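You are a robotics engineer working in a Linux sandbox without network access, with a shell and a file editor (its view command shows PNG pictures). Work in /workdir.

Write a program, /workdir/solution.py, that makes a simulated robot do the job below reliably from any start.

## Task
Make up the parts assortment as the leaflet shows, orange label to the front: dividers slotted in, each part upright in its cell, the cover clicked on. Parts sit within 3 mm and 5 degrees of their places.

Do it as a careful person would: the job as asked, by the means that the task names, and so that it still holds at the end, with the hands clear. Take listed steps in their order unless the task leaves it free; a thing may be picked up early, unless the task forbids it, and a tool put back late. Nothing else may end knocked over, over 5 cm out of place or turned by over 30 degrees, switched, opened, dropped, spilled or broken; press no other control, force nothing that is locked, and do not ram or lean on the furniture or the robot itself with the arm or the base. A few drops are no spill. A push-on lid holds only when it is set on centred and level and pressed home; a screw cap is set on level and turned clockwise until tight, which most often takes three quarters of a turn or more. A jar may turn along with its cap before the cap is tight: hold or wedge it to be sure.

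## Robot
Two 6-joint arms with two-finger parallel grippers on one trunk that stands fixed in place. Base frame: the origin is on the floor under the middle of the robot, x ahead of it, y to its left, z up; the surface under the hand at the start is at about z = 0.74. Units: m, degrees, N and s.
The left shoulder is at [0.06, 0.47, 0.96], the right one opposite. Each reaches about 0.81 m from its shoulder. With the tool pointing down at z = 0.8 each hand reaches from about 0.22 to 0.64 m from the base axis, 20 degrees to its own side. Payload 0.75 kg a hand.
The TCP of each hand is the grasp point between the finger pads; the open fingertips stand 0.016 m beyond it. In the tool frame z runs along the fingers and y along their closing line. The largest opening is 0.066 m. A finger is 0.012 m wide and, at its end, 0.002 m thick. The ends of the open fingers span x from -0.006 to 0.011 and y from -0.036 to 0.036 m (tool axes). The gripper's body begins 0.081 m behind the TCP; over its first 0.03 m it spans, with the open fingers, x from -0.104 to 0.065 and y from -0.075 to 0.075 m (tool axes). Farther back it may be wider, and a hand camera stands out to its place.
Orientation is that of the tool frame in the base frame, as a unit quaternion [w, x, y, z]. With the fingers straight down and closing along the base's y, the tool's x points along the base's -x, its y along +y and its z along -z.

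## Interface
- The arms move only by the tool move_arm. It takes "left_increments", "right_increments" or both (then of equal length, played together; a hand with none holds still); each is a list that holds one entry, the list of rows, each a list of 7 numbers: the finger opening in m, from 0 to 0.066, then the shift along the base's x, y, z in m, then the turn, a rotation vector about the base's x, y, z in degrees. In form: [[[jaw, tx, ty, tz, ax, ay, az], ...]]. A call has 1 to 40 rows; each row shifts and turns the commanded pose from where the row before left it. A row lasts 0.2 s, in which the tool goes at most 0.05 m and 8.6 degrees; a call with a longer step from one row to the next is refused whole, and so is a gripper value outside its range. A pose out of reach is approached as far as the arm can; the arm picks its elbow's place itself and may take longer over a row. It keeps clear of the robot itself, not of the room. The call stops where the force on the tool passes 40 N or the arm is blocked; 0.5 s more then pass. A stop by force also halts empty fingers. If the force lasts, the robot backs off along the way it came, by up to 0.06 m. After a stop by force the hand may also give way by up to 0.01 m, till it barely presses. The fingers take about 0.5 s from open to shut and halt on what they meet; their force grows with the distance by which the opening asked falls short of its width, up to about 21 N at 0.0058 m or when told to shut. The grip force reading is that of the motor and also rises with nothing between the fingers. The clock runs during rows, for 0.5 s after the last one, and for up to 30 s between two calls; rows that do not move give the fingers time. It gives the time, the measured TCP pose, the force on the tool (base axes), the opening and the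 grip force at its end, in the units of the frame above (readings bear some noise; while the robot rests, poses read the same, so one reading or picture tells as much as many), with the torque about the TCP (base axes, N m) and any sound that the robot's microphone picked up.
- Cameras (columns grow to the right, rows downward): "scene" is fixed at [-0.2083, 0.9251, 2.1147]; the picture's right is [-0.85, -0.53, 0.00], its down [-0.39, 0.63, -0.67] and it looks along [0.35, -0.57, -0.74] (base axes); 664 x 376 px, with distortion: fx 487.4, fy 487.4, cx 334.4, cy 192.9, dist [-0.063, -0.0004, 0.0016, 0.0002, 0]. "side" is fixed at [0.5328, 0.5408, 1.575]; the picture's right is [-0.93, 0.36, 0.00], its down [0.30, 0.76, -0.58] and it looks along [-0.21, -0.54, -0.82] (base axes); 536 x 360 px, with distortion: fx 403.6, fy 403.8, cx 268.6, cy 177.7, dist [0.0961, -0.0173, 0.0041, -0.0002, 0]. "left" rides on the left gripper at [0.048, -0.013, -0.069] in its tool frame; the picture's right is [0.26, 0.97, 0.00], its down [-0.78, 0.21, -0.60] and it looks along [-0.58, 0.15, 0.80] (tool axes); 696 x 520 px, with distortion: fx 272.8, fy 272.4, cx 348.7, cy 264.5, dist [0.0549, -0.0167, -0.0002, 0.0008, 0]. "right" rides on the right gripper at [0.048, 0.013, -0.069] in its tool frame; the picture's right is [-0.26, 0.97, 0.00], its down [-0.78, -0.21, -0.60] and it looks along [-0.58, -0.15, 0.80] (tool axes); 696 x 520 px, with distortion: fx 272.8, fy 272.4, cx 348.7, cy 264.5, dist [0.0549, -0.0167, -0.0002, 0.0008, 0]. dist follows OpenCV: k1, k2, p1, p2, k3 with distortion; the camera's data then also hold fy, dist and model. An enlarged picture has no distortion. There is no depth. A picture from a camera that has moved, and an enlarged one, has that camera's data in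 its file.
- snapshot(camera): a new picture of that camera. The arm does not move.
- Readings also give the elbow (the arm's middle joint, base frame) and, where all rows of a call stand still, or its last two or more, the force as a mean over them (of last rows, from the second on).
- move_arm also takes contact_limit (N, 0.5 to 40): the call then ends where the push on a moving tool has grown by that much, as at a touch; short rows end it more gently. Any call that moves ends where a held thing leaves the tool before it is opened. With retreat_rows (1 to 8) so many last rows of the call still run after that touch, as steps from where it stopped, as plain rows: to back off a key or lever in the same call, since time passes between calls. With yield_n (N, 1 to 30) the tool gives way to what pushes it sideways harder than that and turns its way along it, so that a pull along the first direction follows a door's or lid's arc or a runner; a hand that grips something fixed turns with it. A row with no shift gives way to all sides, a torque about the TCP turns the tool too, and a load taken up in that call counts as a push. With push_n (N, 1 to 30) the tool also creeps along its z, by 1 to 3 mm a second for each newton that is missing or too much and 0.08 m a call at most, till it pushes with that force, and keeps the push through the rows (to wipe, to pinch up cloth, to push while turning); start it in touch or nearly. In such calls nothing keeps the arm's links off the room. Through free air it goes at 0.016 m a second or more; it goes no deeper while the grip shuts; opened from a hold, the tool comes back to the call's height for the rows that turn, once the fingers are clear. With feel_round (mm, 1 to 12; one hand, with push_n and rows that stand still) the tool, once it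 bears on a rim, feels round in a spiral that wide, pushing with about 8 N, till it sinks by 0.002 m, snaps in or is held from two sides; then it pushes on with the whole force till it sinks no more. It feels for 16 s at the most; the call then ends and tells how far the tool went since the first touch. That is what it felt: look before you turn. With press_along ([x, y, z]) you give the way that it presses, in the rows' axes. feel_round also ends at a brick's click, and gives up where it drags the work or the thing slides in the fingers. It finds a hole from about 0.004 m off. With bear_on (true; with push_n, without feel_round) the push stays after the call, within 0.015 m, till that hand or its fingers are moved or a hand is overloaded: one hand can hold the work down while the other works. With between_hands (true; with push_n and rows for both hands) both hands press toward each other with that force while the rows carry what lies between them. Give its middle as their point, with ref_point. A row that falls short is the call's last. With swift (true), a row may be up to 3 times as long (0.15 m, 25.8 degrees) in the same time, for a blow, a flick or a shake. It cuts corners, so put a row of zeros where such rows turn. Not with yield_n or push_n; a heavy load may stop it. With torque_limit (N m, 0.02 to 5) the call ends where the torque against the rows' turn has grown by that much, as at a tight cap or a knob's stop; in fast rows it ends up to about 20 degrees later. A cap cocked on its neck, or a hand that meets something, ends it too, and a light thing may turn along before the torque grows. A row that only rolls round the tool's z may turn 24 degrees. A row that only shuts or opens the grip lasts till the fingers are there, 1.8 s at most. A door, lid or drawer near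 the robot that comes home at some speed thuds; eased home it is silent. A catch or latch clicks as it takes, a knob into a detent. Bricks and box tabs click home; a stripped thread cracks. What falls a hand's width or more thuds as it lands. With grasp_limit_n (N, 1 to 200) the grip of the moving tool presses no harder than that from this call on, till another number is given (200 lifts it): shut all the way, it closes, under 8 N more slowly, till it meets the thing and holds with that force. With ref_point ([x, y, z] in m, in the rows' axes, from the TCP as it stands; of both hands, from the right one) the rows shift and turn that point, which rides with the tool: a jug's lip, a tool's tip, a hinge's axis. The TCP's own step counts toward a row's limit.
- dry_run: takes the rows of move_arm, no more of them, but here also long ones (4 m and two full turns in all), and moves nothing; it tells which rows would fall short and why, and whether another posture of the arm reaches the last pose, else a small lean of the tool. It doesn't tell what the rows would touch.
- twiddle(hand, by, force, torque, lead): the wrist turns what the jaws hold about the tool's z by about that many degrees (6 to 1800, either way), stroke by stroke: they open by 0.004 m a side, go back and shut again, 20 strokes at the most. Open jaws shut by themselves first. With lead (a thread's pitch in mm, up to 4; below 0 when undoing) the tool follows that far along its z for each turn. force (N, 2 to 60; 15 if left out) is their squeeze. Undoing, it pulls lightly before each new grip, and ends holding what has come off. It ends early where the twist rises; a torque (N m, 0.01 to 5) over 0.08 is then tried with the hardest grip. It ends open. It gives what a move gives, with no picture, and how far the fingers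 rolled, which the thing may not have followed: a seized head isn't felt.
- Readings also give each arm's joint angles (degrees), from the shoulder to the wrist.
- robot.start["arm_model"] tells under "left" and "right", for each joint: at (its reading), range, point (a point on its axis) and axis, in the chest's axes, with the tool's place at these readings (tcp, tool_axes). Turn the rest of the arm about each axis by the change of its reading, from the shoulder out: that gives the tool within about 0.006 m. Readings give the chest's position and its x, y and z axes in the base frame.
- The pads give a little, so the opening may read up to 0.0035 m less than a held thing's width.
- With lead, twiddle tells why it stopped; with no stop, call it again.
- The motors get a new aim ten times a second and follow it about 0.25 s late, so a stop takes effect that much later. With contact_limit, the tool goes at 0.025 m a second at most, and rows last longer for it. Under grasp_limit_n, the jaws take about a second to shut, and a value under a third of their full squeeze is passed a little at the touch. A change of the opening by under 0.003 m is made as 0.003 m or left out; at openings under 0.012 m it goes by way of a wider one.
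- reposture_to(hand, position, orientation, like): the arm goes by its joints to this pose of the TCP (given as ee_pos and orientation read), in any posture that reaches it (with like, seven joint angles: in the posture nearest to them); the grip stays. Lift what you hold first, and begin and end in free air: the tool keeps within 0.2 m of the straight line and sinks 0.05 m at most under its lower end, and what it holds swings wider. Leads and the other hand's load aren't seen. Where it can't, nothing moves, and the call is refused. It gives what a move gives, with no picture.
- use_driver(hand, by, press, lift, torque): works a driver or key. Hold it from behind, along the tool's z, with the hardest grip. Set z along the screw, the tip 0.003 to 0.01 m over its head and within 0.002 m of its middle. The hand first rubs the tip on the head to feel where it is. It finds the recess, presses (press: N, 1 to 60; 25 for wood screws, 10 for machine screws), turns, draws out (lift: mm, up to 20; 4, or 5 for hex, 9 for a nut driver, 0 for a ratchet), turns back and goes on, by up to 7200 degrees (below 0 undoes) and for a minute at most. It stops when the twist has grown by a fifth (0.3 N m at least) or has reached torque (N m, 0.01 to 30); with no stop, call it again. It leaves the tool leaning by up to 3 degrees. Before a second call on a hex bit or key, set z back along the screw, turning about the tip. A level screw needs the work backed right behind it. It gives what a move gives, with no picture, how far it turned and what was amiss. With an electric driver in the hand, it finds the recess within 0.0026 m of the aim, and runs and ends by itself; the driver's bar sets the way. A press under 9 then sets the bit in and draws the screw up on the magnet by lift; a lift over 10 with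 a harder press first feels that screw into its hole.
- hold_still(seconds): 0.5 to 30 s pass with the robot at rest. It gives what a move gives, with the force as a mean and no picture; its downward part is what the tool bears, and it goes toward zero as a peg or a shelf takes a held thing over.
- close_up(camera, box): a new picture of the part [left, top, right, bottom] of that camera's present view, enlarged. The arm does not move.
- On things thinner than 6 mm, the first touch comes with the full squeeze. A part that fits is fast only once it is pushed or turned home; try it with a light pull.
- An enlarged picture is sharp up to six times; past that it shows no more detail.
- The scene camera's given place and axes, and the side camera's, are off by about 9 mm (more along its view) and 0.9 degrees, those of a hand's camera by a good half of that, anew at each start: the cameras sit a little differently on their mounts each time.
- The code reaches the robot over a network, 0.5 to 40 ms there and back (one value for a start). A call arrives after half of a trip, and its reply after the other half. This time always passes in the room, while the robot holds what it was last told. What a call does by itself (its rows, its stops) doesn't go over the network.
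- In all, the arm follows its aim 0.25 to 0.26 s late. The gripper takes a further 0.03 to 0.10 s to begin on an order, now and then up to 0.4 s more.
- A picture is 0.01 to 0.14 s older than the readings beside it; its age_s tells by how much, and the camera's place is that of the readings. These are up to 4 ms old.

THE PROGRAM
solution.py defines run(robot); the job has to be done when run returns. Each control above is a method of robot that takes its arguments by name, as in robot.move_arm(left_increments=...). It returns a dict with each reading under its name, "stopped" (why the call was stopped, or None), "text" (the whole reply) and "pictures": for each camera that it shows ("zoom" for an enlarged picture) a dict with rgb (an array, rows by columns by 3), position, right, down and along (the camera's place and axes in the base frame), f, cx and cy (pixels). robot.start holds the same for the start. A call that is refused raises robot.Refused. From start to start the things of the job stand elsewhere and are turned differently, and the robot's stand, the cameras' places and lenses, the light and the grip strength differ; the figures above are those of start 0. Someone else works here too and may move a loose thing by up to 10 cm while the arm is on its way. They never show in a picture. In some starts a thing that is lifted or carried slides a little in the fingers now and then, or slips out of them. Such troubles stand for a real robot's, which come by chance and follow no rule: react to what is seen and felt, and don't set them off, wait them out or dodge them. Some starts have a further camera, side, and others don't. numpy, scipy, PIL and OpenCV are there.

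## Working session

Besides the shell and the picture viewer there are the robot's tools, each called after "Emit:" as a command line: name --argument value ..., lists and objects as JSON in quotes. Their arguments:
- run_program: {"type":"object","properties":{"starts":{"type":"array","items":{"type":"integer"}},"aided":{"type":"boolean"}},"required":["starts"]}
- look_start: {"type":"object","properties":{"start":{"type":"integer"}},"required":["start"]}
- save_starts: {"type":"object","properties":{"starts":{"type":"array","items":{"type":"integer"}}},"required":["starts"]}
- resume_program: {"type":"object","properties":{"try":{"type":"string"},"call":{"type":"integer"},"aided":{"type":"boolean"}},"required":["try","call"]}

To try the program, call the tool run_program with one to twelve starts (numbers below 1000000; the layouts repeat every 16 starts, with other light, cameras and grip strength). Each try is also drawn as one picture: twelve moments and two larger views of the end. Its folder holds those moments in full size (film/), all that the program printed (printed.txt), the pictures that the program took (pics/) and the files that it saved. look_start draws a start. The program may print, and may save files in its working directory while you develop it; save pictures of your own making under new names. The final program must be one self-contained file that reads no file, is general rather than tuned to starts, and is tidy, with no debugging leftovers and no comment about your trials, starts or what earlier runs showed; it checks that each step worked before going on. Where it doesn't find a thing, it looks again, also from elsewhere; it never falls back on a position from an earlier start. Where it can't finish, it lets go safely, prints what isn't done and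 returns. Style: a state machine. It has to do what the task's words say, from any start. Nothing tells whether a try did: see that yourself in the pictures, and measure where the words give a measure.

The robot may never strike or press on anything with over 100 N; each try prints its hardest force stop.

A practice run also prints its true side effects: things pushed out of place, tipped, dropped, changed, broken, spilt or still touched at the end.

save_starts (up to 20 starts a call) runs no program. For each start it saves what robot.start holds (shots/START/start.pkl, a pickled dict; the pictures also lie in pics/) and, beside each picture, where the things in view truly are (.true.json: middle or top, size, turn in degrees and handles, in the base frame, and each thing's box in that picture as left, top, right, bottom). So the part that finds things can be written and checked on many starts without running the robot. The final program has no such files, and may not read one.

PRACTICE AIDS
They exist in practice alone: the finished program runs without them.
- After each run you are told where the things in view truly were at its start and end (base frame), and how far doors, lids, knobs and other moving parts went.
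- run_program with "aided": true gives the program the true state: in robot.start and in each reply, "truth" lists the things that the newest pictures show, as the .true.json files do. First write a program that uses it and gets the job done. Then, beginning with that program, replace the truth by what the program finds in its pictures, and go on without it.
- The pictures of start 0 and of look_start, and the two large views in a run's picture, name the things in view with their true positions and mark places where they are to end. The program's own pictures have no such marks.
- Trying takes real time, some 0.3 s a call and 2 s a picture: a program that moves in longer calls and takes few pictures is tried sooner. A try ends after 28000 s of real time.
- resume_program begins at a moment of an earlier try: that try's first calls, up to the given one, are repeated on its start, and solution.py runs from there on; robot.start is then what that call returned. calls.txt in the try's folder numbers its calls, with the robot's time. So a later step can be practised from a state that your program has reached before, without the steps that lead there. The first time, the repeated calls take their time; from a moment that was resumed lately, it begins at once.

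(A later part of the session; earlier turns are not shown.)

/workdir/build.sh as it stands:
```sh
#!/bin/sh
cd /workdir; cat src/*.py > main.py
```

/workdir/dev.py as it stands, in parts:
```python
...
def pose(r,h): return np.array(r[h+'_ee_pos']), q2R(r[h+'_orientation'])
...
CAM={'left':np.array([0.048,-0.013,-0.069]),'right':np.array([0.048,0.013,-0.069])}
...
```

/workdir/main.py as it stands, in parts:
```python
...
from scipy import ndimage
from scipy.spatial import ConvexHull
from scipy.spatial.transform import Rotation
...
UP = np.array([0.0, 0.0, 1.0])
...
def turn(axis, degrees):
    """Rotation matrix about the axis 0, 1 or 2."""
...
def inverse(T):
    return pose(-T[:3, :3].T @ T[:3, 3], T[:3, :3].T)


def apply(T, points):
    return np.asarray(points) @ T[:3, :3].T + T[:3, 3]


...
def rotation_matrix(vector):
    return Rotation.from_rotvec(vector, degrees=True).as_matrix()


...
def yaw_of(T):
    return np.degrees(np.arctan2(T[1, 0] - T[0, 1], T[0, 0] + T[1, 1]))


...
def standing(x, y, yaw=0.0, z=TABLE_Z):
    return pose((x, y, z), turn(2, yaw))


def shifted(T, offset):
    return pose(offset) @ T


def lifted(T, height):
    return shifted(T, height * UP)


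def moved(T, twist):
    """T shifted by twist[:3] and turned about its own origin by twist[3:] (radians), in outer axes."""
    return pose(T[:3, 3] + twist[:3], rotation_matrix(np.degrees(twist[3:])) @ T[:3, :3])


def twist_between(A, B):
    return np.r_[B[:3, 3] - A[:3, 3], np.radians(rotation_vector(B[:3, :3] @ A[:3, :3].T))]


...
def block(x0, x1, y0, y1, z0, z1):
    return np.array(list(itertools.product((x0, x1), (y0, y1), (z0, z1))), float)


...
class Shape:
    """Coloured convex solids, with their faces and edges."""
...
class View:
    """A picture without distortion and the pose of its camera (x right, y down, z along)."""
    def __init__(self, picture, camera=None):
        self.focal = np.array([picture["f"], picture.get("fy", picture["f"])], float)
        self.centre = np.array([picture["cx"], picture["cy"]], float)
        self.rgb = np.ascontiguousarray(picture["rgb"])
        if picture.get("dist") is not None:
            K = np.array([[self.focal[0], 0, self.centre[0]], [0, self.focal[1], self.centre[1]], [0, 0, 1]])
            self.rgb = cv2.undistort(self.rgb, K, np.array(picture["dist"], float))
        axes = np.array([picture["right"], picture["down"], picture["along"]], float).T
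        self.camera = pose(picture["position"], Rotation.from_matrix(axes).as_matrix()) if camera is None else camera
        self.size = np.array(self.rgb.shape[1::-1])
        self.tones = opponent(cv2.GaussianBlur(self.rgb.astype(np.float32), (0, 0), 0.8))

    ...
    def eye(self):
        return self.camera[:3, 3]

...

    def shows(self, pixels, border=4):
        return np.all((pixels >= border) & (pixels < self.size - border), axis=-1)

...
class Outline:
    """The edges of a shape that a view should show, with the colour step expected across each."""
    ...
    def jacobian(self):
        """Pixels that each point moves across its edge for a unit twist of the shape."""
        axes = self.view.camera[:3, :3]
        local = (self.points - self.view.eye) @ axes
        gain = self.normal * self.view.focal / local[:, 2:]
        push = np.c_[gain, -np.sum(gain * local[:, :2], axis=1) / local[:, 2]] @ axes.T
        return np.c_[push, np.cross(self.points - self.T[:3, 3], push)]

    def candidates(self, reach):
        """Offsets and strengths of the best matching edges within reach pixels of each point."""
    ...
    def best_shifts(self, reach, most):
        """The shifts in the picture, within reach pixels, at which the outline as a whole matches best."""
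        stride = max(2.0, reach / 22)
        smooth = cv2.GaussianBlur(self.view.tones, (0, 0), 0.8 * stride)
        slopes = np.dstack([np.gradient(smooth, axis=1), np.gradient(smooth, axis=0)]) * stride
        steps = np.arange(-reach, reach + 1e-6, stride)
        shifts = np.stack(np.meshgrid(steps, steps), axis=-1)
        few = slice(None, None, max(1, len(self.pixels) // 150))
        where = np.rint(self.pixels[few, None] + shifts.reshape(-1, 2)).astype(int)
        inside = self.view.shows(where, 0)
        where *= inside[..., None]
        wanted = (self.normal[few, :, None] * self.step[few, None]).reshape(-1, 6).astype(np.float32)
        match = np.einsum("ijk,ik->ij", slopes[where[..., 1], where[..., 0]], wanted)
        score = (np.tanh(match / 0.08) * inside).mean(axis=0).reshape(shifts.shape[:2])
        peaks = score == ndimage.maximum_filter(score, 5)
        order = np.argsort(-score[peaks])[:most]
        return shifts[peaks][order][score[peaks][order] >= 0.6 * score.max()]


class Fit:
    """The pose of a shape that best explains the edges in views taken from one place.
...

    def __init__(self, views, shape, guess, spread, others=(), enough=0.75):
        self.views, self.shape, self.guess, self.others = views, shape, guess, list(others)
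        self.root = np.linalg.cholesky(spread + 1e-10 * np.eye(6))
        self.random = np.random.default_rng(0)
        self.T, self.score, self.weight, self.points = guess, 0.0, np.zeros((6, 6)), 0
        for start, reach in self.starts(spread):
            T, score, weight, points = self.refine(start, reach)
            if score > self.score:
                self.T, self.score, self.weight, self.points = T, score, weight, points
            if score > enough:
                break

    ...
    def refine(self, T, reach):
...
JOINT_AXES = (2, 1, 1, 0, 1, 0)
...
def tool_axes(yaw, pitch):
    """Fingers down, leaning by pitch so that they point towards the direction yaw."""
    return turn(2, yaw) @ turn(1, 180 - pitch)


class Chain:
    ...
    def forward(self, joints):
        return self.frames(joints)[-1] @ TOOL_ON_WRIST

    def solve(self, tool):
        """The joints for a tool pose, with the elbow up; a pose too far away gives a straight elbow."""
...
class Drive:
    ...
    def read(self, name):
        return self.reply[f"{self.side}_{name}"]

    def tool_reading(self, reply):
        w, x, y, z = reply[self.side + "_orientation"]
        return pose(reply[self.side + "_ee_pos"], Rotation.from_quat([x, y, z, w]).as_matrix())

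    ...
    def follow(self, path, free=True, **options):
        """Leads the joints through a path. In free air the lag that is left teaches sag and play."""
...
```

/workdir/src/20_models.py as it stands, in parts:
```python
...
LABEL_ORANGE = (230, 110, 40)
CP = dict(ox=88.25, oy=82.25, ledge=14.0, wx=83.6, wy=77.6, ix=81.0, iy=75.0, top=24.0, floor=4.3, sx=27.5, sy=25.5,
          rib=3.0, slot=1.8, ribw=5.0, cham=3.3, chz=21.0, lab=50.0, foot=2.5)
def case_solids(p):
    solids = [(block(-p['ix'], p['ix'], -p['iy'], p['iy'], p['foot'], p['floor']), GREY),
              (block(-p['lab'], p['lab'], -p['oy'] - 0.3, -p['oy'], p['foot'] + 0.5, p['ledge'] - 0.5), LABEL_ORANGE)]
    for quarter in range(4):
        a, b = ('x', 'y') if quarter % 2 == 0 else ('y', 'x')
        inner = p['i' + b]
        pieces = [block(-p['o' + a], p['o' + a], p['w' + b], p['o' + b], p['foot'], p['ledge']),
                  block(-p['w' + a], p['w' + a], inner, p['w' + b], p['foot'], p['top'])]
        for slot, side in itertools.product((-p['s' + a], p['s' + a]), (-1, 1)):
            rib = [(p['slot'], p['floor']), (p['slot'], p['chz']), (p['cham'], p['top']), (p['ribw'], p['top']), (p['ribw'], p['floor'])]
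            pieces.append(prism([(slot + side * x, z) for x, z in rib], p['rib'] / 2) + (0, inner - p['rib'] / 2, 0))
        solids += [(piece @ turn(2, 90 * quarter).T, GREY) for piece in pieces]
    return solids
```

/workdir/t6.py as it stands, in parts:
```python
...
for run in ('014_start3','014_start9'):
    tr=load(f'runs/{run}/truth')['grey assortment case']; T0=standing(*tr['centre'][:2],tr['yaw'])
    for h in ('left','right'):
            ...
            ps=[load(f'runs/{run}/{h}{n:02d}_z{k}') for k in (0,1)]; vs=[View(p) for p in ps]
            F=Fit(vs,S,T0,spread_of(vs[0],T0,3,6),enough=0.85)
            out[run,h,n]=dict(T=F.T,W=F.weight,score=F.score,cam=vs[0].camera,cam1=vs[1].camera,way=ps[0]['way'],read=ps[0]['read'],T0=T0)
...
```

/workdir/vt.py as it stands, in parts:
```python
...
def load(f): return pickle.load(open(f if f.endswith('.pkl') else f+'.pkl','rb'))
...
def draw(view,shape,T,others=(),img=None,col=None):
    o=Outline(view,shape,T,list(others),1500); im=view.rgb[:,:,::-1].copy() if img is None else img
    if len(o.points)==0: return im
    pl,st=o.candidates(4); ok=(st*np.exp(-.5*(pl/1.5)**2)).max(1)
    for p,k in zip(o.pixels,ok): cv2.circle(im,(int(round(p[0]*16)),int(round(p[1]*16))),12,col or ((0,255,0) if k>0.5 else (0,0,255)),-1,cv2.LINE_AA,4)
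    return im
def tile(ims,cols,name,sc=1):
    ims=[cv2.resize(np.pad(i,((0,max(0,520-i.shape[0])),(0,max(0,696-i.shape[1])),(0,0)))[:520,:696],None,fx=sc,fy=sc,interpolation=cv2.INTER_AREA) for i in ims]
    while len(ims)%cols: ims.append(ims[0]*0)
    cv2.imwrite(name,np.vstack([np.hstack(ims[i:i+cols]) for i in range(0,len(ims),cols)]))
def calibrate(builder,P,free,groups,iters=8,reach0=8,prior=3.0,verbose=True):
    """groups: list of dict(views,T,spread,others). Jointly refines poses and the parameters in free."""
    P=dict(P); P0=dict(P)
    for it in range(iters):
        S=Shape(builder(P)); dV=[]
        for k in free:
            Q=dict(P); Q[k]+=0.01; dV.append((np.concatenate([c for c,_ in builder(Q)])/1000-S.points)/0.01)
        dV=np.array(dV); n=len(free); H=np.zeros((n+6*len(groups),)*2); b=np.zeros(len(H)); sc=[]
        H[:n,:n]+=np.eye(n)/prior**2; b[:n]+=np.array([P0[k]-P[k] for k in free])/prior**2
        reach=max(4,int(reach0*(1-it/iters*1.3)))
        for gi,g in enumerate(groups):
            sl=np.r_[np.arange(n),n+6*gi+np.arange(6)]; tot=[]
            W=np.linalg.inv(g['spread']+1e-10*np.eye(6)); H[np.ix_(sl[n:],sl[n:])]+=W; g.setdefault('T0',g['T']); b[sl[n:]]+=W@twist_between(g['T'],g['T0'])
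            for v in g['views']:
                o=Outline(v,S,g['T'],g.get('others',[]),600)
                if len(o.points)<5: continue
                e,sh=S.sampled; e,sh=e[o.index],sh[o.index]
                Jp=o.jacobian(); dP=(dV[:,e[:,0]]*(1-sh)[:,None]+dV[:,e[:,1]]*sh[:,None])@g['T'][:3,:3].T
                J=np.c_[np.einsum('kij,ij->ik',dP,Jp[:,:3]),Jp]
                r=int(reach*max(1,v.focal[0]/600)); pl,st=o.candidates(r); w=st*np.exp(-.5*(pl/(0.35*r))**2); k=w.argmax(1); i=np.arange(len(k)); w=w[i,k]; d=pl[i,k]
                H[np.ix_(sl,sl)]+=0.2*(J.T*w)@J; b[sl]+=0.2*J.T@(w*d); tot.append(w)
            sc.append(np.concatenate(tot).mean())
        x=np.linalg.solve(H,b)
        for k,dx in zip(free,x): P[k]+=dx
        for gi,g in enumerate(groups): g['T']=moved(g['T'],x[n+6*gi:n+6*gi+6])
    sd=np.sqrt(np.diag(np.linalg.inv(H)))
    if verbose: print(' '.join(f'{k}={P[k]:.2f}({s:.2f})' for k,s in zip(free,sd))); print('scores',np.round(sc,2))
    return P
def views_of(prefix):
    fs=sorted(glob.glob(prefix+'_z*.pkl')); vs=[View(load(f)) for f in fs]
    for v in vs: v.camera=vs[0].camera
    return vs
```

View /workdir/my/m1.png

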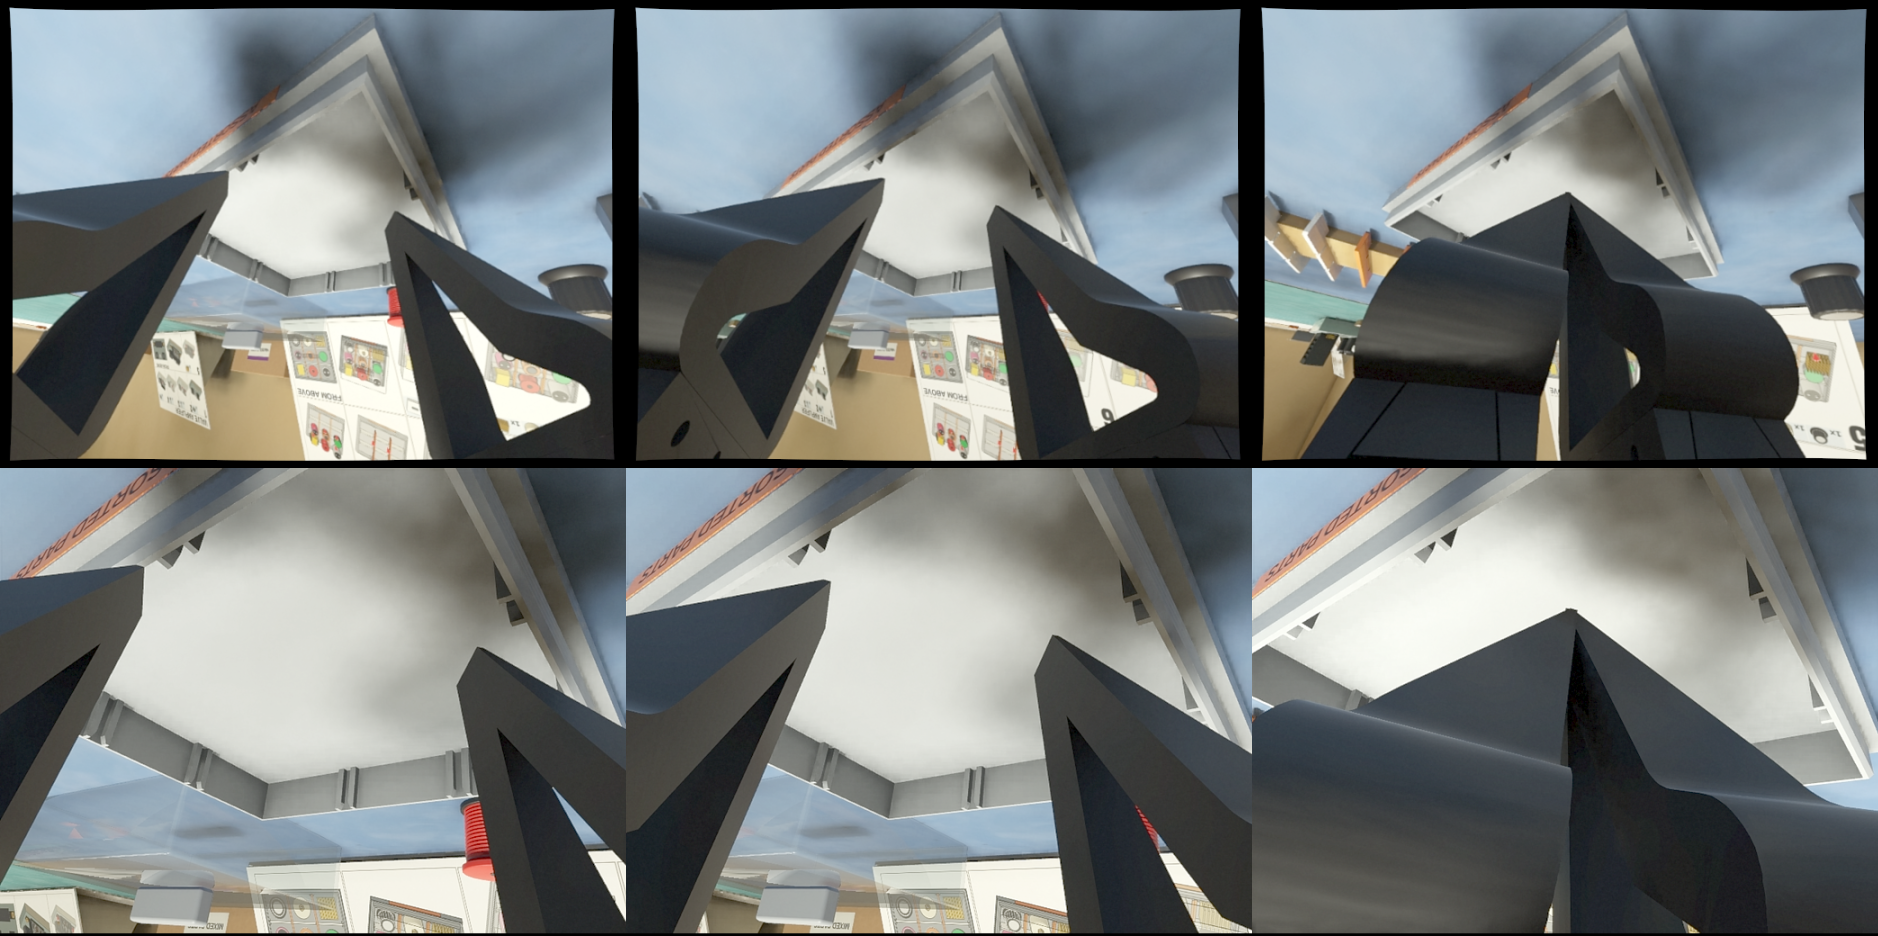

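```bash
cd /workdir; python3 - <<'EOF'
s=open('vt.py').read()
a=s.index('def calibrate'); b=s.index('def views_of')
new='''def calibrate(builder,P,free,groups,iters=8,reach0=8,prior=3.0,verbose=True,count=600):
    """groups: list of dict(views,T,spread,others). Jointly refines poses and the parameters in free. view.arg is passed to builder."""
    P=dict(P); P0=dict(P)
    for it in range(iters):
        cache={}
        def get(arg):
            if arg not in cache:
                B=(lambda Q:builder(Q)) if arg is None else (lambda Q:builder(Q,arg)); S=Shape(B(P)); dV=[]
                for k in free:
                    Q=dict(P); Q[k]+=0.01; dV.append((np.concatenate([c for c,_ in B(Q)])/1000-S.points)/0.01)
                cache[arg]=S,np.array(dV)
            return cache[arg]
        n=len(free); H=np.zeros((n+6*len(groups),)*2); b=np.zeros(len(H)); sc=[]
        H[:n,:n]+=np.eye(n)/prior**2; b[:n]+=np.array([P0[k]-P[k] for k in free])/prior**2
        reach=max(4,int(reach0*(1-it/iters*1.3)))
        for gi,g in enumerate(groups):
            sl=np.r_[np.arange(n),n+6*gi+np.arange(6)]; tot=[np.zeros(1)]
            W=np.linalg.inv(g['spread']+1e-12*np.eye(6)); H[np.ix_(sl[n:],sl[n:])]+=W; g.setdefault('T0',g['T']); b[sl[n:]]+=W@twist_between(g['T'],g['T0'])
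            for v in g['views']:
                S,dV=get(getattr(v,'arg',None))
                o=Outline(v,S,g['T'],g.get('others',[])+getattr(v,'others',[]),count)
                if len(o.points)<5: continue
                e,sh=S.sampled; e,sh=e[o.index],sh[o.index]
                Jp=o.jacobian(); dP=(dV[:,e[:,0]]*(1-sh)[:,None]+dV[:,e[:,1]]*sh[:,None])@g['T'][:3,:3].T
                J=np.c_[np.einsum('kij,ij->ik',dP,Jp[:,:3]),Jp]
                r=int(reach*max(1,v.focal[0]/600)); pl,st=o.candidates(r); w=st*np.exp(-.5*(pl/(0.35*r))**2); k=w.argmax(1); i=np.arange(len(k)); w=w[i,k]; d=pl[i,k]
                H[np.ix_(sl,sl)]+=0.2*(J.T*w)@J; b[sl]+=0.2*J.T@(w*d); tot.append(w)
            sc.append(np.concatenate(tot).mean())
        x=np.linalg.solve(H,b)
        for k,dx in zip(free,x): P[k]+=dx
        for gi,g in enumerate(groups): g['T']=moved(g['T'],x[n+6*gi:n+6*gi+6])
    sd=np.sqrt(np.diag(np.linalg.inv(H)))
    if verbose: print(' '.join(f'{k}={P[k]:.2f}({s:.2f})' for k,s in zip(free,sd))); print('scores',np.round(np.percentile(sc,[0,25,50,75,100]),2))
    return P
'''
open('vt.py','w').write(s[:a]+new+s[b:])
EOF
cat > t10.py <<'EOF'
from vt import *
from dev import camR,CAM
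MM={'left':pose((.0476,-.0130,-.069),Rotation.from_matrix([[.2562,-.7760,-.5765],[.9666,.2058,.1525],[0,-.5963,.8028]]).as_matrix()),
    'right':pose((.0476,.0130,-.069),Rotation.from_matrix([[-.2562,-.7760,-.5765],[.9666,-.2058,-.1525],[0,-.5963,.8028]]).as_matrix())}
def fingers(p,w):
    c=[(x,y,p['zt']) for x in (p['xa'],p['xb']) for y in (p['y0'],p['y0']+p['tt'])]+[(x,y,-25) for x in (p['xc'],p['xd']) for y in (p['yi'],p['yo'])]
    c=np.array(c,float)+(0,w/2,0)
    return [(c*(1,s,1),(20,20,22)) for s in (1,-1)]
P=dict(zt=16,xa=-6,xb=6,y0=0,tt=2,xc=-14,xd=18,yi=2,yo=14)
sp=np.diag(np.r_[[.004]*3,np.radians([.4]*3)]**2); groups=[]; LIFT=pose((0,0,5),turn(1,180))
def mk(pic,h,w):
    v=View(pic,LIFT@MM[h]); v.arg=w; return v
for run in ('014_start3','014_start9'):
    for h in MM:
        vs=[]
        for k in range(3):
            p=load(f'runs/{run}/f{h}{k}_z'); vs.append(mk(p,h,round(p['read'][h+'_grip_width']*1000,1)))
        groups.append(dict(views=vs,spread=sp))
for i in range(16):
    s=load(f'shots/{i}/start')
    for h in MM: groups.append(dict(views=[mk(s['pictures'][h],h,round(s[h+'_grip_width']*1000,1))],spread=sp))
for rnd in range(3):
    for g in groups:
        v=g['views'][0]; F=Fit([v],Shape(fingers(P,v.arg)),LIFT,sp); g['T']=F.T; g['T0']=LIFT
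    P=calibrate(fingers,P,list(P),groups,iters=8,reach0=16,prior=5)
D=np.array([twist_between(LIFT,g['T'])*[1e3,1e3,1e3,57.3,57.3,57.3] for g in groups]); print((D[:4]*[-1,1,-1,-1,1,-1]).round(1)); print(D.mean(0),D.std(0))
tile([draw(v,Shape(fingers(P,v.arg)),g['T']) for g in groups[:2] for v in g['views']]+[draw(g['views'][0],Shape(fingers(P,66)),g['T']) for g in groups[4:7]],3,'my/m1.png',0.8)
EOF
python3 t10.py
```

```text
zt=16.60(0.15) xa=-0.95(0.65) xb=8.92(0.65) y0=0.26(0.04) tt=1.69(0.11) xc=-14.94(0.65) xd=18.29(0.65) yi=3.85(0.04) yo=16.66(0.06)
scores [0.36 0.52 0.54 0.55 0.58]
zt=16.36(0.15) xa=-0.43(0.65) xb=9.42(0.65) y0=0.21(0.04) tt=1.68(0.11) xc=-14.64(0.65) xd=18.52(0.65) yi=3.92(0.04) yo=17.13(0.06)
scores [0.4  0.52 0.54 0.56 0.59]
zt=16.40(0.14) xa=-0.05(0.65) xb=9.80(0.65) y0=0.20(0.04) tt=1.66(0.11) xc=-14.28(0.65) xd=18.81(0.65) yi=3.92(0.04) yo=17.48(0.06)
scores [0.48 0.52 0.54 0.55 0.58]
[[-3.2 -1.2  2.2  0.1 -0.4 -0.1]
 [ 4.7  4.5 -1.9 -0.4 -0.2 -0.7]
 [-3.2  2.   3.6 -0.3 -0.9  0.1]
 [ 3.4 -0.8  1.8 -0.3  0.  -0.6]]
[-0.0231  0.9802  1.4367  0.0066 -0.045  -0.0009] [3.7986 2.481  5.0154 0.1926 0.2349 0.3993]
```

View /workdir/my/m1.png

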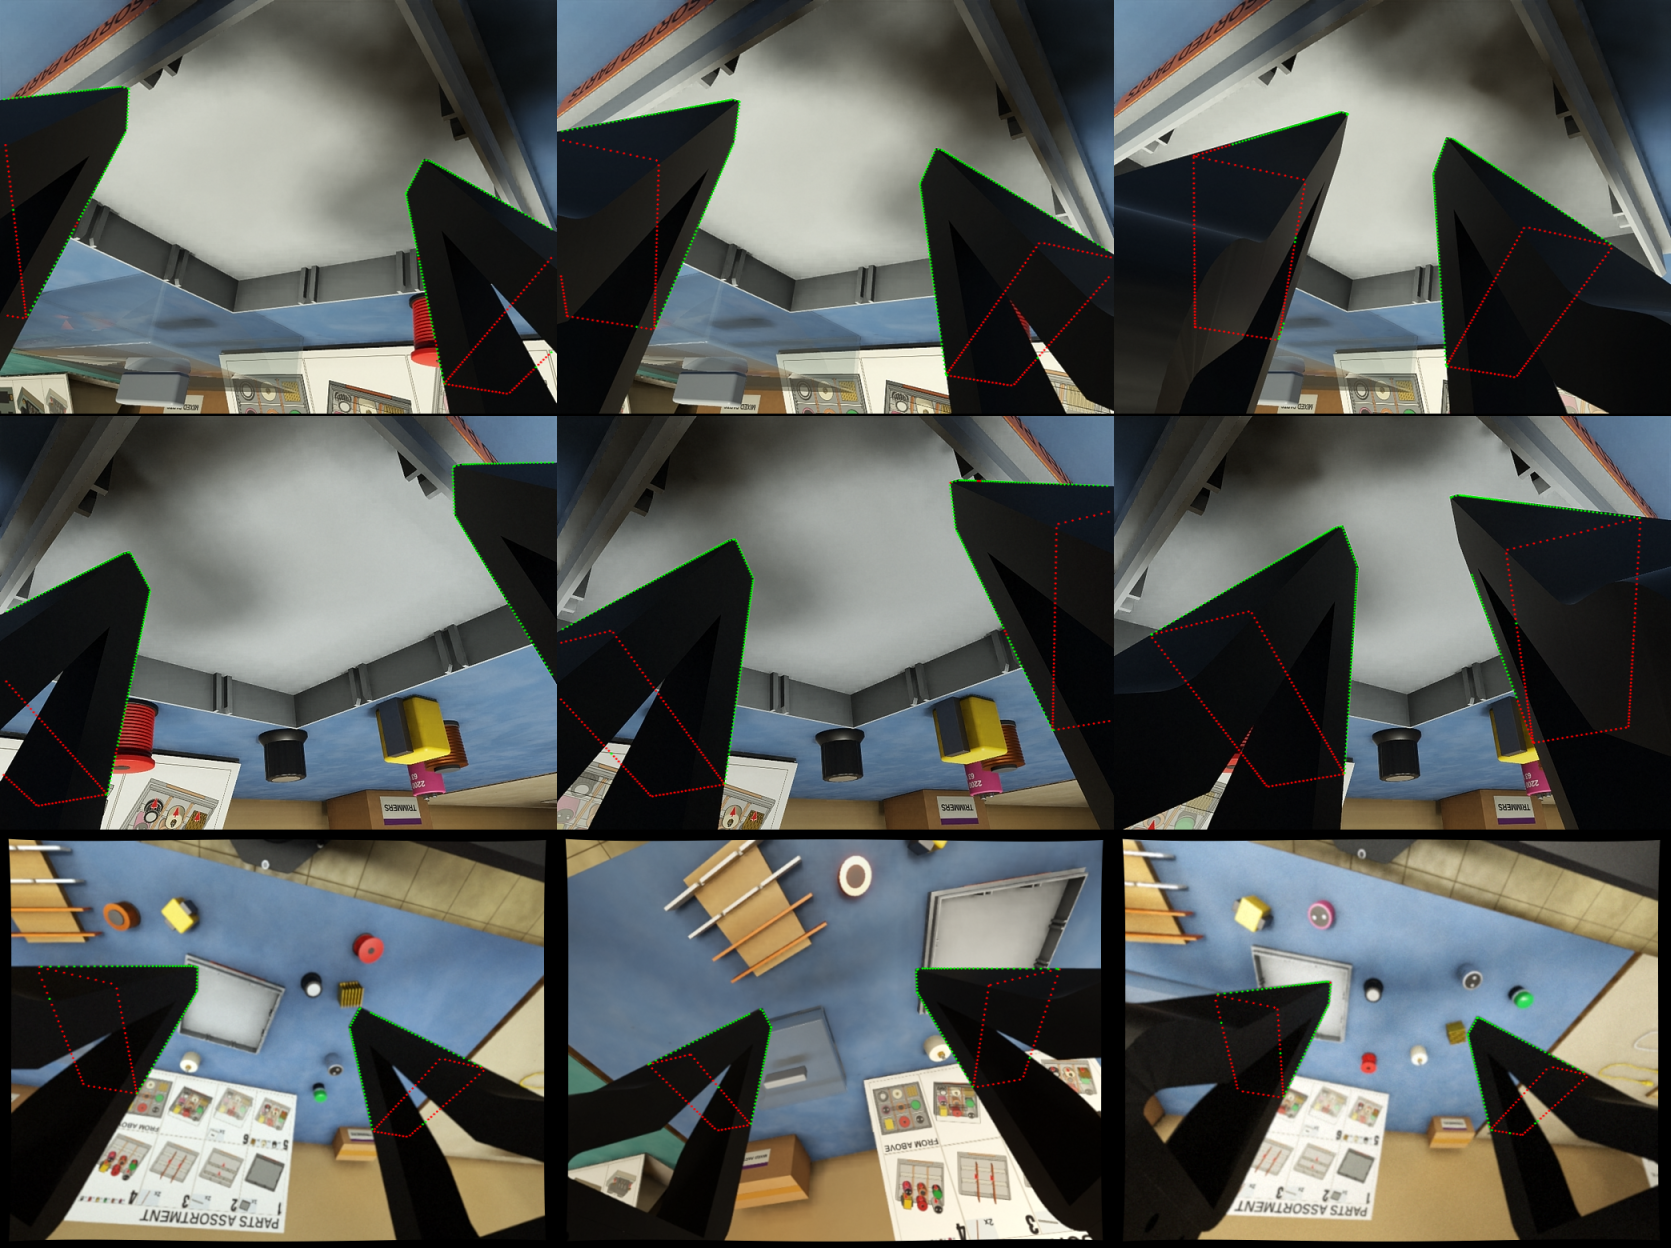

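```bash
cd /workdir
python3 - <<'EOF'
s=open('src/30_vision.py').read()
s=s.replace('''            self.rgb = cv2.undistort(self.rgb, K, np.array(picture["dist"], float))
''','''            maps = cv2.initUndistortRectifyMap(K, np.array(picture["dist"], float), None, K, self.rgb.shape[1::-1], cv2.CV_32FC1)
            self.rgb = cv2.remap(self.rgb, *maps, cv2.INTER_LINEAR, borderMode=cv2.BORDER_REPLICATE)
            self.border = 16
''').replace('''        self.rgb = np.ascontiguousarray(picture["rgb"])
''','''        self.rgb, self.border = np.ascontiguousarray(picture["rgb"]), 4
''').replace('''    def shows(self, pixels, border=4):
        return np.all((pixels >= border) & (pixels < self.size - border), axis=-1)''','''    def shows(self, pixels):
        return np.all((pixels >= self.border) & (pixels < self.size - self.border), axis=-1)''').replace("self.view.shows(where, 0)","self.view.shows(where)")
s=s.replace('''        self.T, self.score, self.weight, self.points = guess, 0.0, np.zeros((6, 6)), 0
        for start, reach in self.starts(spread):
            T, score, weight, points = self.refine(start, reach)
            if score > self.score:
''','''        self.T, self.score, self.weight, self.points = guess, 0.0, np.zeros((6, 6)), 0
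        starts = self.starts(spread)
        for start, reach in starts + [(None, 22), (None, 14)] * bool(starts):
            T, score, weight, points = self.refine(self.T if start is None else start, reach)
            if score > self.score:
''').replace("enough=0.75","enough=0.85")
open('src/30_vision.py','w').write(s)
s=open('src/20_models.py').read()
s=s.replace('''GREY),
              (block(-p['lab'], p['lab'], -p['oy'] - 0.3, -p['oy'], p['foot'] + 0.5, p['ledge'] - 0.5), LABEL_ORANGE)]''','GREY)]')
s+='''

def finger_shape(opening):
    """Both fingers in the tool frame."""
    tip, root = block(-2.7, 7.2, 0.2, 1.9, 16.3, 16.3), block(-27.2, 22.7, 6.6, 28.8, -55, -55)
    finger = np.concatenate([tip[::2], root[::2]]) + (0, 500 * opening, 0)
    return Shape([(finger * (1, side, 1), (5, 5, 5)) for side in (1, -1)])


CASE = Shape(case_solids(CP))
'''
open('src/20_models.py','w').write(s)
EOF
cat > src/50_hand.py <<'EOF'


# ----------------------------------------------------------------------------------------------- hand

def spread(shift=0.0, tilt=0.0, slide=0.0, spin=0.0):
    """Covariance of a twist: shift (m) and tilt (degrees) on all axes, more slide and spin on the table."""
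    flat, about_z = np.hypot(shift, slide), np.hypot(tilt, spin)
    return np.diag(np.r_[flat, flat, shift, np.radians([tilt, tilt, about_z])] ** 2)


class Hand(Drive):
    """An arm with its gripper and camera, in true poses: the readings corrected by the calibrated errors."""

    def __init__(self, robot, side):
        super().__init__(robot, side)
        self.lens = robot.start["pictures"][side]
        self.drawn_mount = inverse(self.tool_reading(robot.start)) @ View(self.lens).camera
        self.errors = np.zeros(12)

    @property
    def mount(self):
        return moved(self.drawn_mount, self.errors[6:])

    def tool_at(self, joints):
        return self.chain.forward(joints + np.degrees(self.errors[:6]))

    def joints_for(self, tool):
        return self.chain.solve(tool) - np.degrees(self.errors[:6])

    @property
    def tool(self):
        return self.tool_at(self.joints)

    @property
    def width(self):
        return self.read("grip_width")

    def error_twists(self, joints, origin):
        """How each of the twelve errors displaces a thing that the camera sees at origin."""
        frames, tool = self.chain.frames(joints + np.degrees(self.errors[:6])), self.tool_at(joints)
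        axes = np.array([F[:3, k] for F, k in zip(frames, JOINT_AXES)] + list(tool[:3, :3].T))
        pivots = np.array([F[:3, 3] for F in frames] + [(tool @ self.mount)[:3, 3]] * 3)
        turns = np.c_[np.cross(axes, origin - pivots), axes].T
        return np.c_[turns[:, :6], np.r_[tool[:3, :3], np.zeros((3, 3))], turns[:, 6:]]

    def line(self, *goals, step=0.02, **options):
        """Moves along straight lines through the goals."""
        path, start = [], self.tool
        for goal in goals:
            twist = twist_between(start, goal)
            count = int(max(np.linalg.norm(twist[:3]) / step, np.linalg.norm(twist[3:]) / (5 * step))) + 1
            path += [self.joints_for(moved(start, twist * k / count)) for k in range(1, count + 1)]
            start = goal
        return self.follow(path, **options)

    def travel(self, goal, height):
        """Rises to the height, swings over by the joints and sinks to the goal."""
        start = self.tool
        above = [lifted(T, max(0.0, height - T[2, 3])) for T in (start, goal)]
        first, last = (self.chain.solve(T) for T in above)
        count = int(np.max(np.abs(last - first) / (3.5, 3.5, 5, 7, 7, 7))) + 1
        swing = [self.chain.forward(first + (last - first) * k / count) for k in range(1, count)]
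        swing = [lifted(T, max(0.0, height - T[2, 3])) for T in swing]
        return self.line(above[0], *swing, above[1], goal, step=0.036)

    def facing(self, target, distance, yaw, pitch, above=15):
        """The tool pose that shows the target at this distance, so many degrees above the picture's middle."""
        camera = pose(rotation=tool_axes(yaw, pitch)) @ self.mount
        ray = camera[:3, :3] @ turn(0, above) @ UP
        return pose(np.asarray(target) - distance * ray - camera[:3, 3], tool_axes(yaw, pitch))

    def picture(self, points=None):
        """A new view, enlarged round the points if they are given."""
        if points is None:
            picture = self.robot.snapshot(camera=self.side)["pictures"][self.side]
        else:
            picture = self.robot.close_up(camera=self.side, box=self.box_round(points))["pictures"]["zoom"]
        view = View(picture)
        view.joints = self.chain.solve(view.camera @ inverse(self.drawn_mount))
        return self.placed(view)

    def placed(self, view):
        """Gives a view its camera's true pose and the fingers that hide part of it."""
        tool = self.tool_at(view.joints)
        view.camera, view.fingers = tool @ self.mount, (finger_shape(self.width), tool)
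        return view

    def box_round(self, points):
        local = apply(inverse(self.tool @ self.mount), points)
        flat = local[:, :2] / np.maximum(local[:, 2:], 0.01)
        square = np.minimum(np.sum(flat ** 2, axis=1, keepdims=True), 2.0)
        flat *= 1 + self.lens["dist"][0] * square + self.lens["dist"][1] * square ** 2
        size = np.array(self.lens["rgb"].shape[1::-1])
        pixels = np.clip(flat * self.lens["f"] + (self.lens["cx"], self.lens["cy"]), 0, size)
        span = size * np.clip(np.max(np.ptp(pixels, axis=0) / size) * 1.1, 1 / 6, 1)
        corner = np.clip((pixels.min(axis=0) + pixels.max(axis=0) - span) / 2, 0, size - span)
        return [int(value) for value in (*corner, *(corner + span))]


class Calibration:
    """Joint offsets and camera mounts of both hands, from sightings of the resting case and of the fingers.

    The unknowns are twelve errors for each hand, then x, y and yaw of each place that the case has had.
    """
    PRIOR = np.r_[np.radians([0.8, 0.8, 0.8, 2.8, 2.8, 2.8]), [0.004] * 3, np.radians([0.45] * 3)]
    LOOSE = spread(shift=0.0004, tilt=0.1)

    def __init__(self, hands):
        self.hands, self.places, self.sightings = hands, [], []
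        self.covariance = np.diag(np.tile(self.PRIOR, len(hands)) ** 2)

    def jacobian(self, hand, view, place, origin):
        J, first = np.zeros((6, len(self.covariance))), 12 * self.hands.index(hand)
        J[:, first:first + 12] = hand.error_twists(view.joints, origin)
        if place is None:
            J[:, first:first + 6] = 0
        else:
            J[(0, 1, 5), 12 * len(self.hands) + 3 * place + np.arange(3)] = -1
        return J

    def expected(self, hand, view, place):
        return hand.tool_at(view.joints) if place is None else self.places[place]

    def new_place(self, T):
        """Notes roughly where the case stands from now on."""
        self.places.append(standing(T[0, 3], T[1, 3], yaw_of(T)))
        self.covariance = block_diag(self.covariance, np.diag([0.01, 0.01, 0.06]) ** 2)

    def measure(self, hand, views, place):
        """Fits the case at one of its places, or the fingers for None."""
        views = [hand.placed(view) for view in views]
        guess = self.expected(hand, views[0], place)
        J = self.jacobian(hand, views[0], place, guess[:3, 3])
        shape, others = (views[0].fingers[0], []) if place is None else (CASE, [views[0].fingers])
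        fit = Fit(views, shape, guess, 1.5 * J @ self.covariance @ J.T + self.LOOSE, others)
        return dict(hand=hand, views=views, place=place, score=fit.score, seen=inverse(views[0].camera) @ fit.T,
                    weight=np.linalg.solve(np.eye(6) + fit.weight @ self.LOOSE, fit.weight))

    def add(self, hand, views, place, least):
        sighting = self.measure(hand, views, place)
        if sighting["score"] >= least:
            self.sightings.append(sighting)
            self.solve()
        return sighting["score"] >= least

    def revise(self):
        """Measures all sightings again with what is known by now."""
        again = [self.measure(old["hand"], old["views"], old["place"]) for old in self.sightings]
        self.sightings = [max(pair, key=lambda sighting: sighting["score"]) for pair in zip(again, self.sightings)]
        self.solve()

    def solve(self):
        count = 12 * len(self.hands)
        prior = 1 / np.r_[np.tile(self.PRIOR, len(self.hands)), np.ones(3 * len(self.places))] ** 2
        for tolerance in (1e6, 1e4, 100, 20, 12, 12):
            errors = np.r_[np.concatenate([hand.errors for hand in self.hands]), np.zeros(3 * len(self.places))]
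            normal, pull = np.diag(prior), -prior * errors
            for s in self.sightings:
                hand, view = s["hand"], s["views"][0]
                seen = hand.tool_at(view.joints) @ hand.mount @ s["seen"]
                miss = twist_between(seen, self.expected(hand, view, s["place"]))
                J = self.jacobian(hand, view, s["place"], seen[:3, 3])
                weight = s["weight"] / (1 + miss @ s["weight"] @ miss / tolerance)
                normal, pull = normal + J.T @ weight @ J, pull + J.T @ weight @ miss
            self.covariance = np.linalg.inv(normal)
            step = self.covariance @ pull
            for hand, change in zip(self.hands, step[:count].reshape(-1, 12)):
                hand.errors += change
            self.places = [moved(T, np.r_[x, y, 0, 0, 0, a]) for T, (x, y, a) in zip(self.places, step[count:].reshape(-1, 3))]
EOF
sed -i 's/^from scipy.spatial import ConvexHull/from scipy.linalg import block_diag\nfrom scipy.spatial import ConvexHull/' src/10_geometry.py; sh build.sh
cat > t11.py <<'EOF'
from vt import *
import main
K=np.array([1e3,1e3,1e3,57.3,57.3,57.3])
class Rob:
    def __init__(s,st): s.start=st
    def reposture_to(s,**k): return s.start
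def mkview(H,f):
    p=load(f); v=View(p); v.joints=H.chain.solve(v.camera@inverse(H.drawn_mount)); return H.placed(v)
for run,st in (('014_start3',3),('014_start9',9)):
  for N in (3,6,10):
    R=Rob(load(f'shots/{st}/start')); hs=[Hand(R,h) for h in ('left','right')]; C=Calibration(hs); t=time.time()
    tr=load(f'runs/{run}/truth')['grey assortment case']; C.new_place(standing(*tr['centre'][:2],tr['yaw']))
    for H in hs:
        C.add(H,[mkview(H,f'runs/{run}/f{H.side}0_z')],None,0.4)
        for n in range(N): C.add(H,[mkview(H,f'runs/{run}/{H.side}{n+10:02d}_z{k}') for k in (0,1)],0,0.5)
    print(np.round([s['score'] for s in C.sightings],2)); C.revise(); print(run,N,round(time.time()-t,1),'s',C.places[0][:2,3],yaw_of(C.places[0]).round(2))
    for H in hs:
        E=[]
        for n in [*range(10),*range(20,26)]:
            s=C.measure(H,[mkview(H,f'runs/{run}/{H.side}{n:02d}_z{k}') for k in (0,1)],0); E.append(np.r_[twist_between(C.places[0],s['views'][0].camera@s['seen'])*K,s['score']])
        print('  ',H.side,np.degrees(H.errors[:6]).round(2),(H.errors[6:]*K).round(1),'rms',np.sqrt((np.array(E)**2).mean(0)).round(2),'min',np.array(E)[:,6].min().round(2))
EOF
python3 t11.py
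```

```text
[0.97 0.88 0.89 0.91 0.99 0.88 0.9  0.9 ]
014_start3 3 1.4 s [ 0.418 -0.037] -94.48
   left [ 0.55  0.26 -0.79 -1.89  1.69  1.98] [-0.   0.9 -2.2 -0.2  0.  -0. ] rms [0.52 0.32 0.5  0.11 0.15 0.03 0.89] min 0.86
   right [ 1.02  0.3  -0.03 -3.16  0.78  1.34] [-7.  -3.8  1.8  0.4 -0.1  0.5] rms [0.5  0.79 0.37 0.14 0.12 0.05 0.88] min 0.82
[0.97 0.88 0.89 0.91 0.9  0.85 0.89 0.99 0.88 0.9  0.9  0.82 0.86 0.92]
014_start3 6 2.5 s [ 0.417 -0.036] -94.5
   left [ 0.51  0.11 -0.6  -1.83  1.72  1.92] [-0.1  0.9 -1.9 -0.2  0.1 -0. ] rms [0.35 0.31 0.19 0.05 0.13 0.03 0.89] min 0.86
   right [ 1.13  0.24  0.07 -3.14  0.7   1.42] [-7.1 -3.6  1.6  0.5 -0.   0.5] rms [0.4  0.75 0.34 0.11 0.08 0.04 0.88] min 0.82
[0.97 0.88 0.89 0.91 0.9  0.85 0.89 0.91 0.91 0.91 0.91 0.99 0.88 0.9  0.89 0.82 0.87 0.93 0.88 0.92 0.91 0.87]
014_start3 10 3.7 s [ 0.417 -0.036] -94.57
   left [ 0.58  0.05 -0.49 -1.85  1.66  2.08] [-0.2  0.8 -1.8 -0.2  0.1 -0. ] rms [0.31 0.31 0.19 0.04 0.11 0.02 0.89] min 0.86
   right [ 1.13  0.3  -0.02 -3.11  0.71  1.46] [-7.1 -3.6  1.6  0.4  0.   0.5] rms [0.37 0.72 0.27 0.1  0.07 0.03 0.88] min 0.82
[0.99 0.91 0.92 0.88 0.99 0.84 0.92 0.86]
014_start9 3 1.5 s [ 0.539 -0.1  ] 103.22
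   left [-0.62 -0.01 -0.47 -2.69 -3.94 -2.2 ] [ 0.6 -1.6 -3.9  0.3  0.7 -0.1] rms [0.64 0.95 0.49 0.13 0.26 0.07 0.9 ] min 0.87
   right [-1.78 -0.14  0.25  0.04  1.85 -1.81] [-6.3  1.2 -1.9  0.3 -0.   0.6] rms [0.47 0.96 0.56 0.08 0.3  0.07 0.89] min 0.81
[0.99 0.91 0.92 0.88 0.88 0.9  0.91 0.99 0.84 0.92 0.87 0.91 0.85 0.87]
014_start9 6 2.6 s [ 0.54  -0.101] 102.81
   left [-0.61  0.37 -1.09 -2.69 -3.82 -1.84] [ 0.3 -1.4 -4.   0.4  0.8 -0.1] rms [0.54 0.73 0.34 0.1  0.23 0.08 0.89] min 0.86
   right [-1.98 -0.1   0.08  0.11  2.13 -1.67] [-6.3  1.4 -1.9  0.4  0.1  0.6] rms [0.39 0.49 0.38 0.08 0.17 0.07 0.88] min 0.8
[0.99 0.91 0.92 0.88 0.88 0.9  0.91 0.84 0.91 0.89 0.91 0.99 0.84 0.91 0.87 0.91 0.85 0.88 0.9  0.9  0.88 0.91]
014_start9 10 4.2 s [ 0.541 -0.102] 102.73
   left [-0.63  0.55 -1.37 -2.67 -3.77 -1.85] [ 0.2 -1.3 -4.3  0.4  0.8 -0. ] rms [0.42 0.69 0.29 0.08 0.2  0.08 0.89] min 0.86
   right [-2.06 -0.13  0.14  0.11  2.1  -1.67] [-6.4  1.4 -1.9  0.4  0.1  0.6] rms [0.38 0.49 0.37 0.07 0.15 0.06 0.88] min 0.8
```

```bash
cd /workdir; cat > t12.py <<'EOF'
exec(open('t11.py').read().split("for run,st in")[0])
from scipy.optimize import least_squares
for run,st in (('014_start3',3),('014_start9',9)):
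    R=Rob(load(f'shots/{st}/start')); hs=[Hand(R,h) for h in ('left','right')]; C=Calibration(hs)
    tr=load(f'runs/{run}/truth')['grey assortment case']; T0=standing(*tr['centre'][:2],tr['yaw']); C.new_place(T0)
    for H in hs:
        C.add(H,[mkview(H,f'runs/{run}/f{H.side}0_z')],None,0.4)
        for n in range(26): C.add(H,[mkview(H,f'runs/{run}/{H.side}{n:02d}_z{k}') for k in (0,1)],0,0.5)
    C.revise()
    for H in hs:
        obs=[s for s in C.sightings if s['hand'] is H and s['place']==0]; fing=[s for s in C.sightings if s['hand'] is H and s['place'] is None][0]
        for name,use in (('base',(1,0,0,0)),('links',(0,1,0,0)),('base+links',(1,1,0,0)),('base+tilt',(1,0,1,0)),('base+scale',(1,0,0,1)),('all',(1,1,1,1))):
            def errs(x):
                E=[]
                for o in obs:
                    q=o['views'][0].joints+x[:6]; F=H.chain.frames(q); T=H.chain.forward(q)
                    T=shifted(T,use[1]*(F[1][:3,2]*x[15]+F[2][:3,0]*x[16]+F[5][:3,0]*x[17]+F[1][:3,0]*x[22])/1000)
                    T=pose(H.chain.shoulder+use[0]*x[12:15]/1000,rotation_matrix(use[2]*np.r_[x[18:20],0]))@pose(-H.chain.shoulder)@T
                    Z=o['seen'].copy(); Z[2,3]*=1+use[3]*x[20]/100
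                    E.append(twist_between(T0@pose(rotation=turn(2,x[21])),T@moved(H.drawn_mount,x[6:12]/K)@Z)*K)
                return np.array(E)
            fe=lambda x:twist_between(np.eye(4),moved(H.drawn_mount,x[6:12]/K)@fing['seen'])[:3]*1000
            pri=np.r_[[1.]*3,[3]*3,[4.]*3,[.5]*3,[8]*3,[4]*3,.5,.5,1,.3,3]
            x=least_squares(lambda x:np.r_[(errs(x)/[.4,.4,.4,.1,.1,.1]).ravel(),fe(x)/0.6,x/pri],np.zeros(23),max_nfev=25,x_scale=pri).x
            print(st,H.side,f'{name:10s}',errs(x).std(0).round(2),'off',x[:6].round(1),'base',x[12:15].round(1),'link',x[[15,16,17,22]].round(1),'tilt',x[18:20].round(2),'sc',x[20].round(2))
EOF
python3 t12.py | sed 's/  */ /g'
```

```text
3 left base [0.34 0.27 0.25 0.04 0.09 0.02] off [ 0.3 0.1 -0.5 -1.9 1.7 2.1] base [6.3 2.9 0.8] link [0. 0. 0. 0.] tilt [0. 0.] sc 0.0
3 left links [0.39 0.31 0.25 0.05 0.09 0.02] off [ 1. -0.1 -0.5 -1.9 1.8 2.1] base [-0. 0. -0.] link [0.1 0.7 0.9 0.7] tilt [-0. 0.] sc 0.0
3 left base+links [0.26 0.24 0.26 0.04 0.08 0.03] off [ 0.3 -0. -0.4 -1.9 1.6 2.1] base [7.5 1.3 1.3] link [-1.4 -0.9 0.4 0.5] tilt [-0. 0.] sc -0.0
3 left base+tilt [0.35 0.29 0.15 0.04 0.05 0.02] off [ 0.3 -0.4 -0.5 -1.8 1.7 2.1] base [6.5 2.6 1.1] link [-0. -0. 0. 0.] tilt [0.26 0.36] sc 0.0
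3 left base+scale [0.28 0.23 0.28 0.04 0.08 0.02] off [ 0.3 0.1 -0.5 -1.9 1.7 2.1] base [6.4 3. 1.3] link [0. 0. 0. 0.] tilt [ 0. -0.] sc 0.4
3 left all [0.26 0.23 0.2 0.04 0.05 0.02] off [ 0.3 -0.4 -0.4 -1.8 1.7 2.1] base [7.8 0.8 1.8] link [-1.3 -1.1 0.8 -0.2] tilt [0.33 0.41] sc -0.03
3 right base [0.18 0.39 0.17 0.08 0.05 0.03] off [ 0.6 0.4 -0.1 -3. 0.6 1.8] base [0.4 3.8 2.4] link [0. 0. 0. 0.] tilt [0. 0.] sc 0.0
3 right links [0.29 0.62 0.28 0.08 0.06 0.05] off [ 0.8 0.2 -0.2 -3. 0.9 1.8] base [ 0. 0. -0.] link [1.5 1.5 1.7 0.9] tilt [ 0. -0.] sc -0.0
3 right base+links [0.19 0.24 0.18 0.07 0.05 0.04] off [ 0.6 0.4 0.1 -3. 0.6 1.8] base [1.9 5.6 2.9] link [-1.8 -1.2 0.5 0.3] tilt [0. 0.] sc 0.0
3 right base+tilt [0.18 0.36 0.16 0.07 0.04 0.03] off [ 0.7 0.2 -0. -2.9 0.7 1.9] base [1. 3.7 2.2] link [ 0. -0. -0. 0.] tilt [-0.24 0.02] sc 0.0
3 right base+scale [0.19 0.28 0.2 0.07 0.05 0.03] off [ 0.6 0.5 -0.1 -3. 0.6 1.8] base [0.3 3.7 2.8] link [ 0. -0. -0. 0.] tilt [-0. 0.] sc 0.52
3 right all [0.16 0.19 0.17 0.06 0.04 0.04] off [ 0.7 0.1 0. -2.9 0.6 1.9] base [2.7 5.7 2.5] link [-1.6 -1.4 0.5 -0.1] tilt [-0.31 0.08] sc 0.03
9 left base [0.33 0.49 0.28 0.05 0.09 0.06] off [ 0.4 0.7 -1.5 -2.7 -3.8 -1.9] base [-16. 9.8 0.2] link [0. 0. 0. 0.] tilt [0. 0.] sc 0.0
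9 left links [0.43 0.51 0.59 0.04 0.08 0.05] off [-0. 0.1 -0.8 -2.8 -4. -1.9] base [ 0. 0. -0.] link [-7.3 -7.3 -5.3 0.8] tilt [0. 0.] sc 0.0
9 left base+links [0.29 0.43 0.3 0.04 0.08 0.05] off [ 0.4 0.2 -1. -2.7 -3.9 -1.9] base [-12.4 5.6 0.8] link [-3.3 -2.1 -1.5 1.8] tilt [ 0. -0.] sc 0.0
9 left base+tilt [0.34 0.46 0.28 0.05 0.06 0.07] off [ 0.5 0.4 -1.5 -2.7 -3.8 -1.8] base [-16.3 9.4 1. ] link [0. 0. 0. 0.] tilt [0.11 0.35] sc 0.0
9 left base+scale [0.28 0.47 0.33 0.05 0.08 0.06] off [ 0.4 0.6 -1.5 -2.7 -3.8 -1.9] base [-16.1 9.9 0.8] link [ 0. -0. -0. 0.] tilt [-0. 0.] sc 0.57
9 left all [0.3 0.4 0.3 0.04 0.06 0.05] off [ 0.5 -0.2 -1.1 -2.7 -3.9 -1.8] base [-11.9 4.5 2.3] link [-3.5 -2.5 -1. 1.2] tilt [0.31 0.5 ] sc -0.11
9 right base [0.32 0.24 0.27 0.08 0.06 0.03] off [-0.6 -0.1 0.3 0.2 1.9 -1. ] base [5.3 4.4 2.3] link [0. 0. 0. 0.] tilt [0. 0.] sc 0.0
9 right links [0.61 0.62 0.51 0.09 0.06 0.07] off [-0.6 -0.1 0.1 0.2 2.1 -0.9] base [0. 0. 0.] link [3. 3.5 2.5 0. ] tilt [-0. 0.] sc -0.0
9 right base+links [0.22 0.19 0.25 0.08 0.06 0.03] off [-0.6 0. 0.2 0.2 1.9 -0.9] base [6.8 5.4 3.1] link [-1.8 -0.5 0.1 -0.6] tilt [ 0. -0.] sc 0.0
9 right base+tilt [0.33 0.28 0.23 0.06 0.06 0.02] off [-0.6 -0.4 0.4 0.2 1.9 -1. ] base [5.6 4.6 2.6] link [-0. -0. -0. 0.] tilt [-0.18 0.28] sc 0.0
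9 right base+scale [0.25 0.19 0.31 0.08 0.06 0.03] off [-0.6 -0.1 0.3 0.2 1.9 -0.9] base [5.3 4.1 2.5] link [-0. -0. -0. 0.] tilt [ 0. -0.] sc 0.47
9 right all [0.22 0.2 0.23 0.06 0.06 0.03] off [-0.6 -0.3 0.2 0.2 1.9 -1. ] base [7.2 5.7 3.5] link [-1.7 -0.7 0.4 -1. ] tilt [-0.21 0.33] sc 0.01
```

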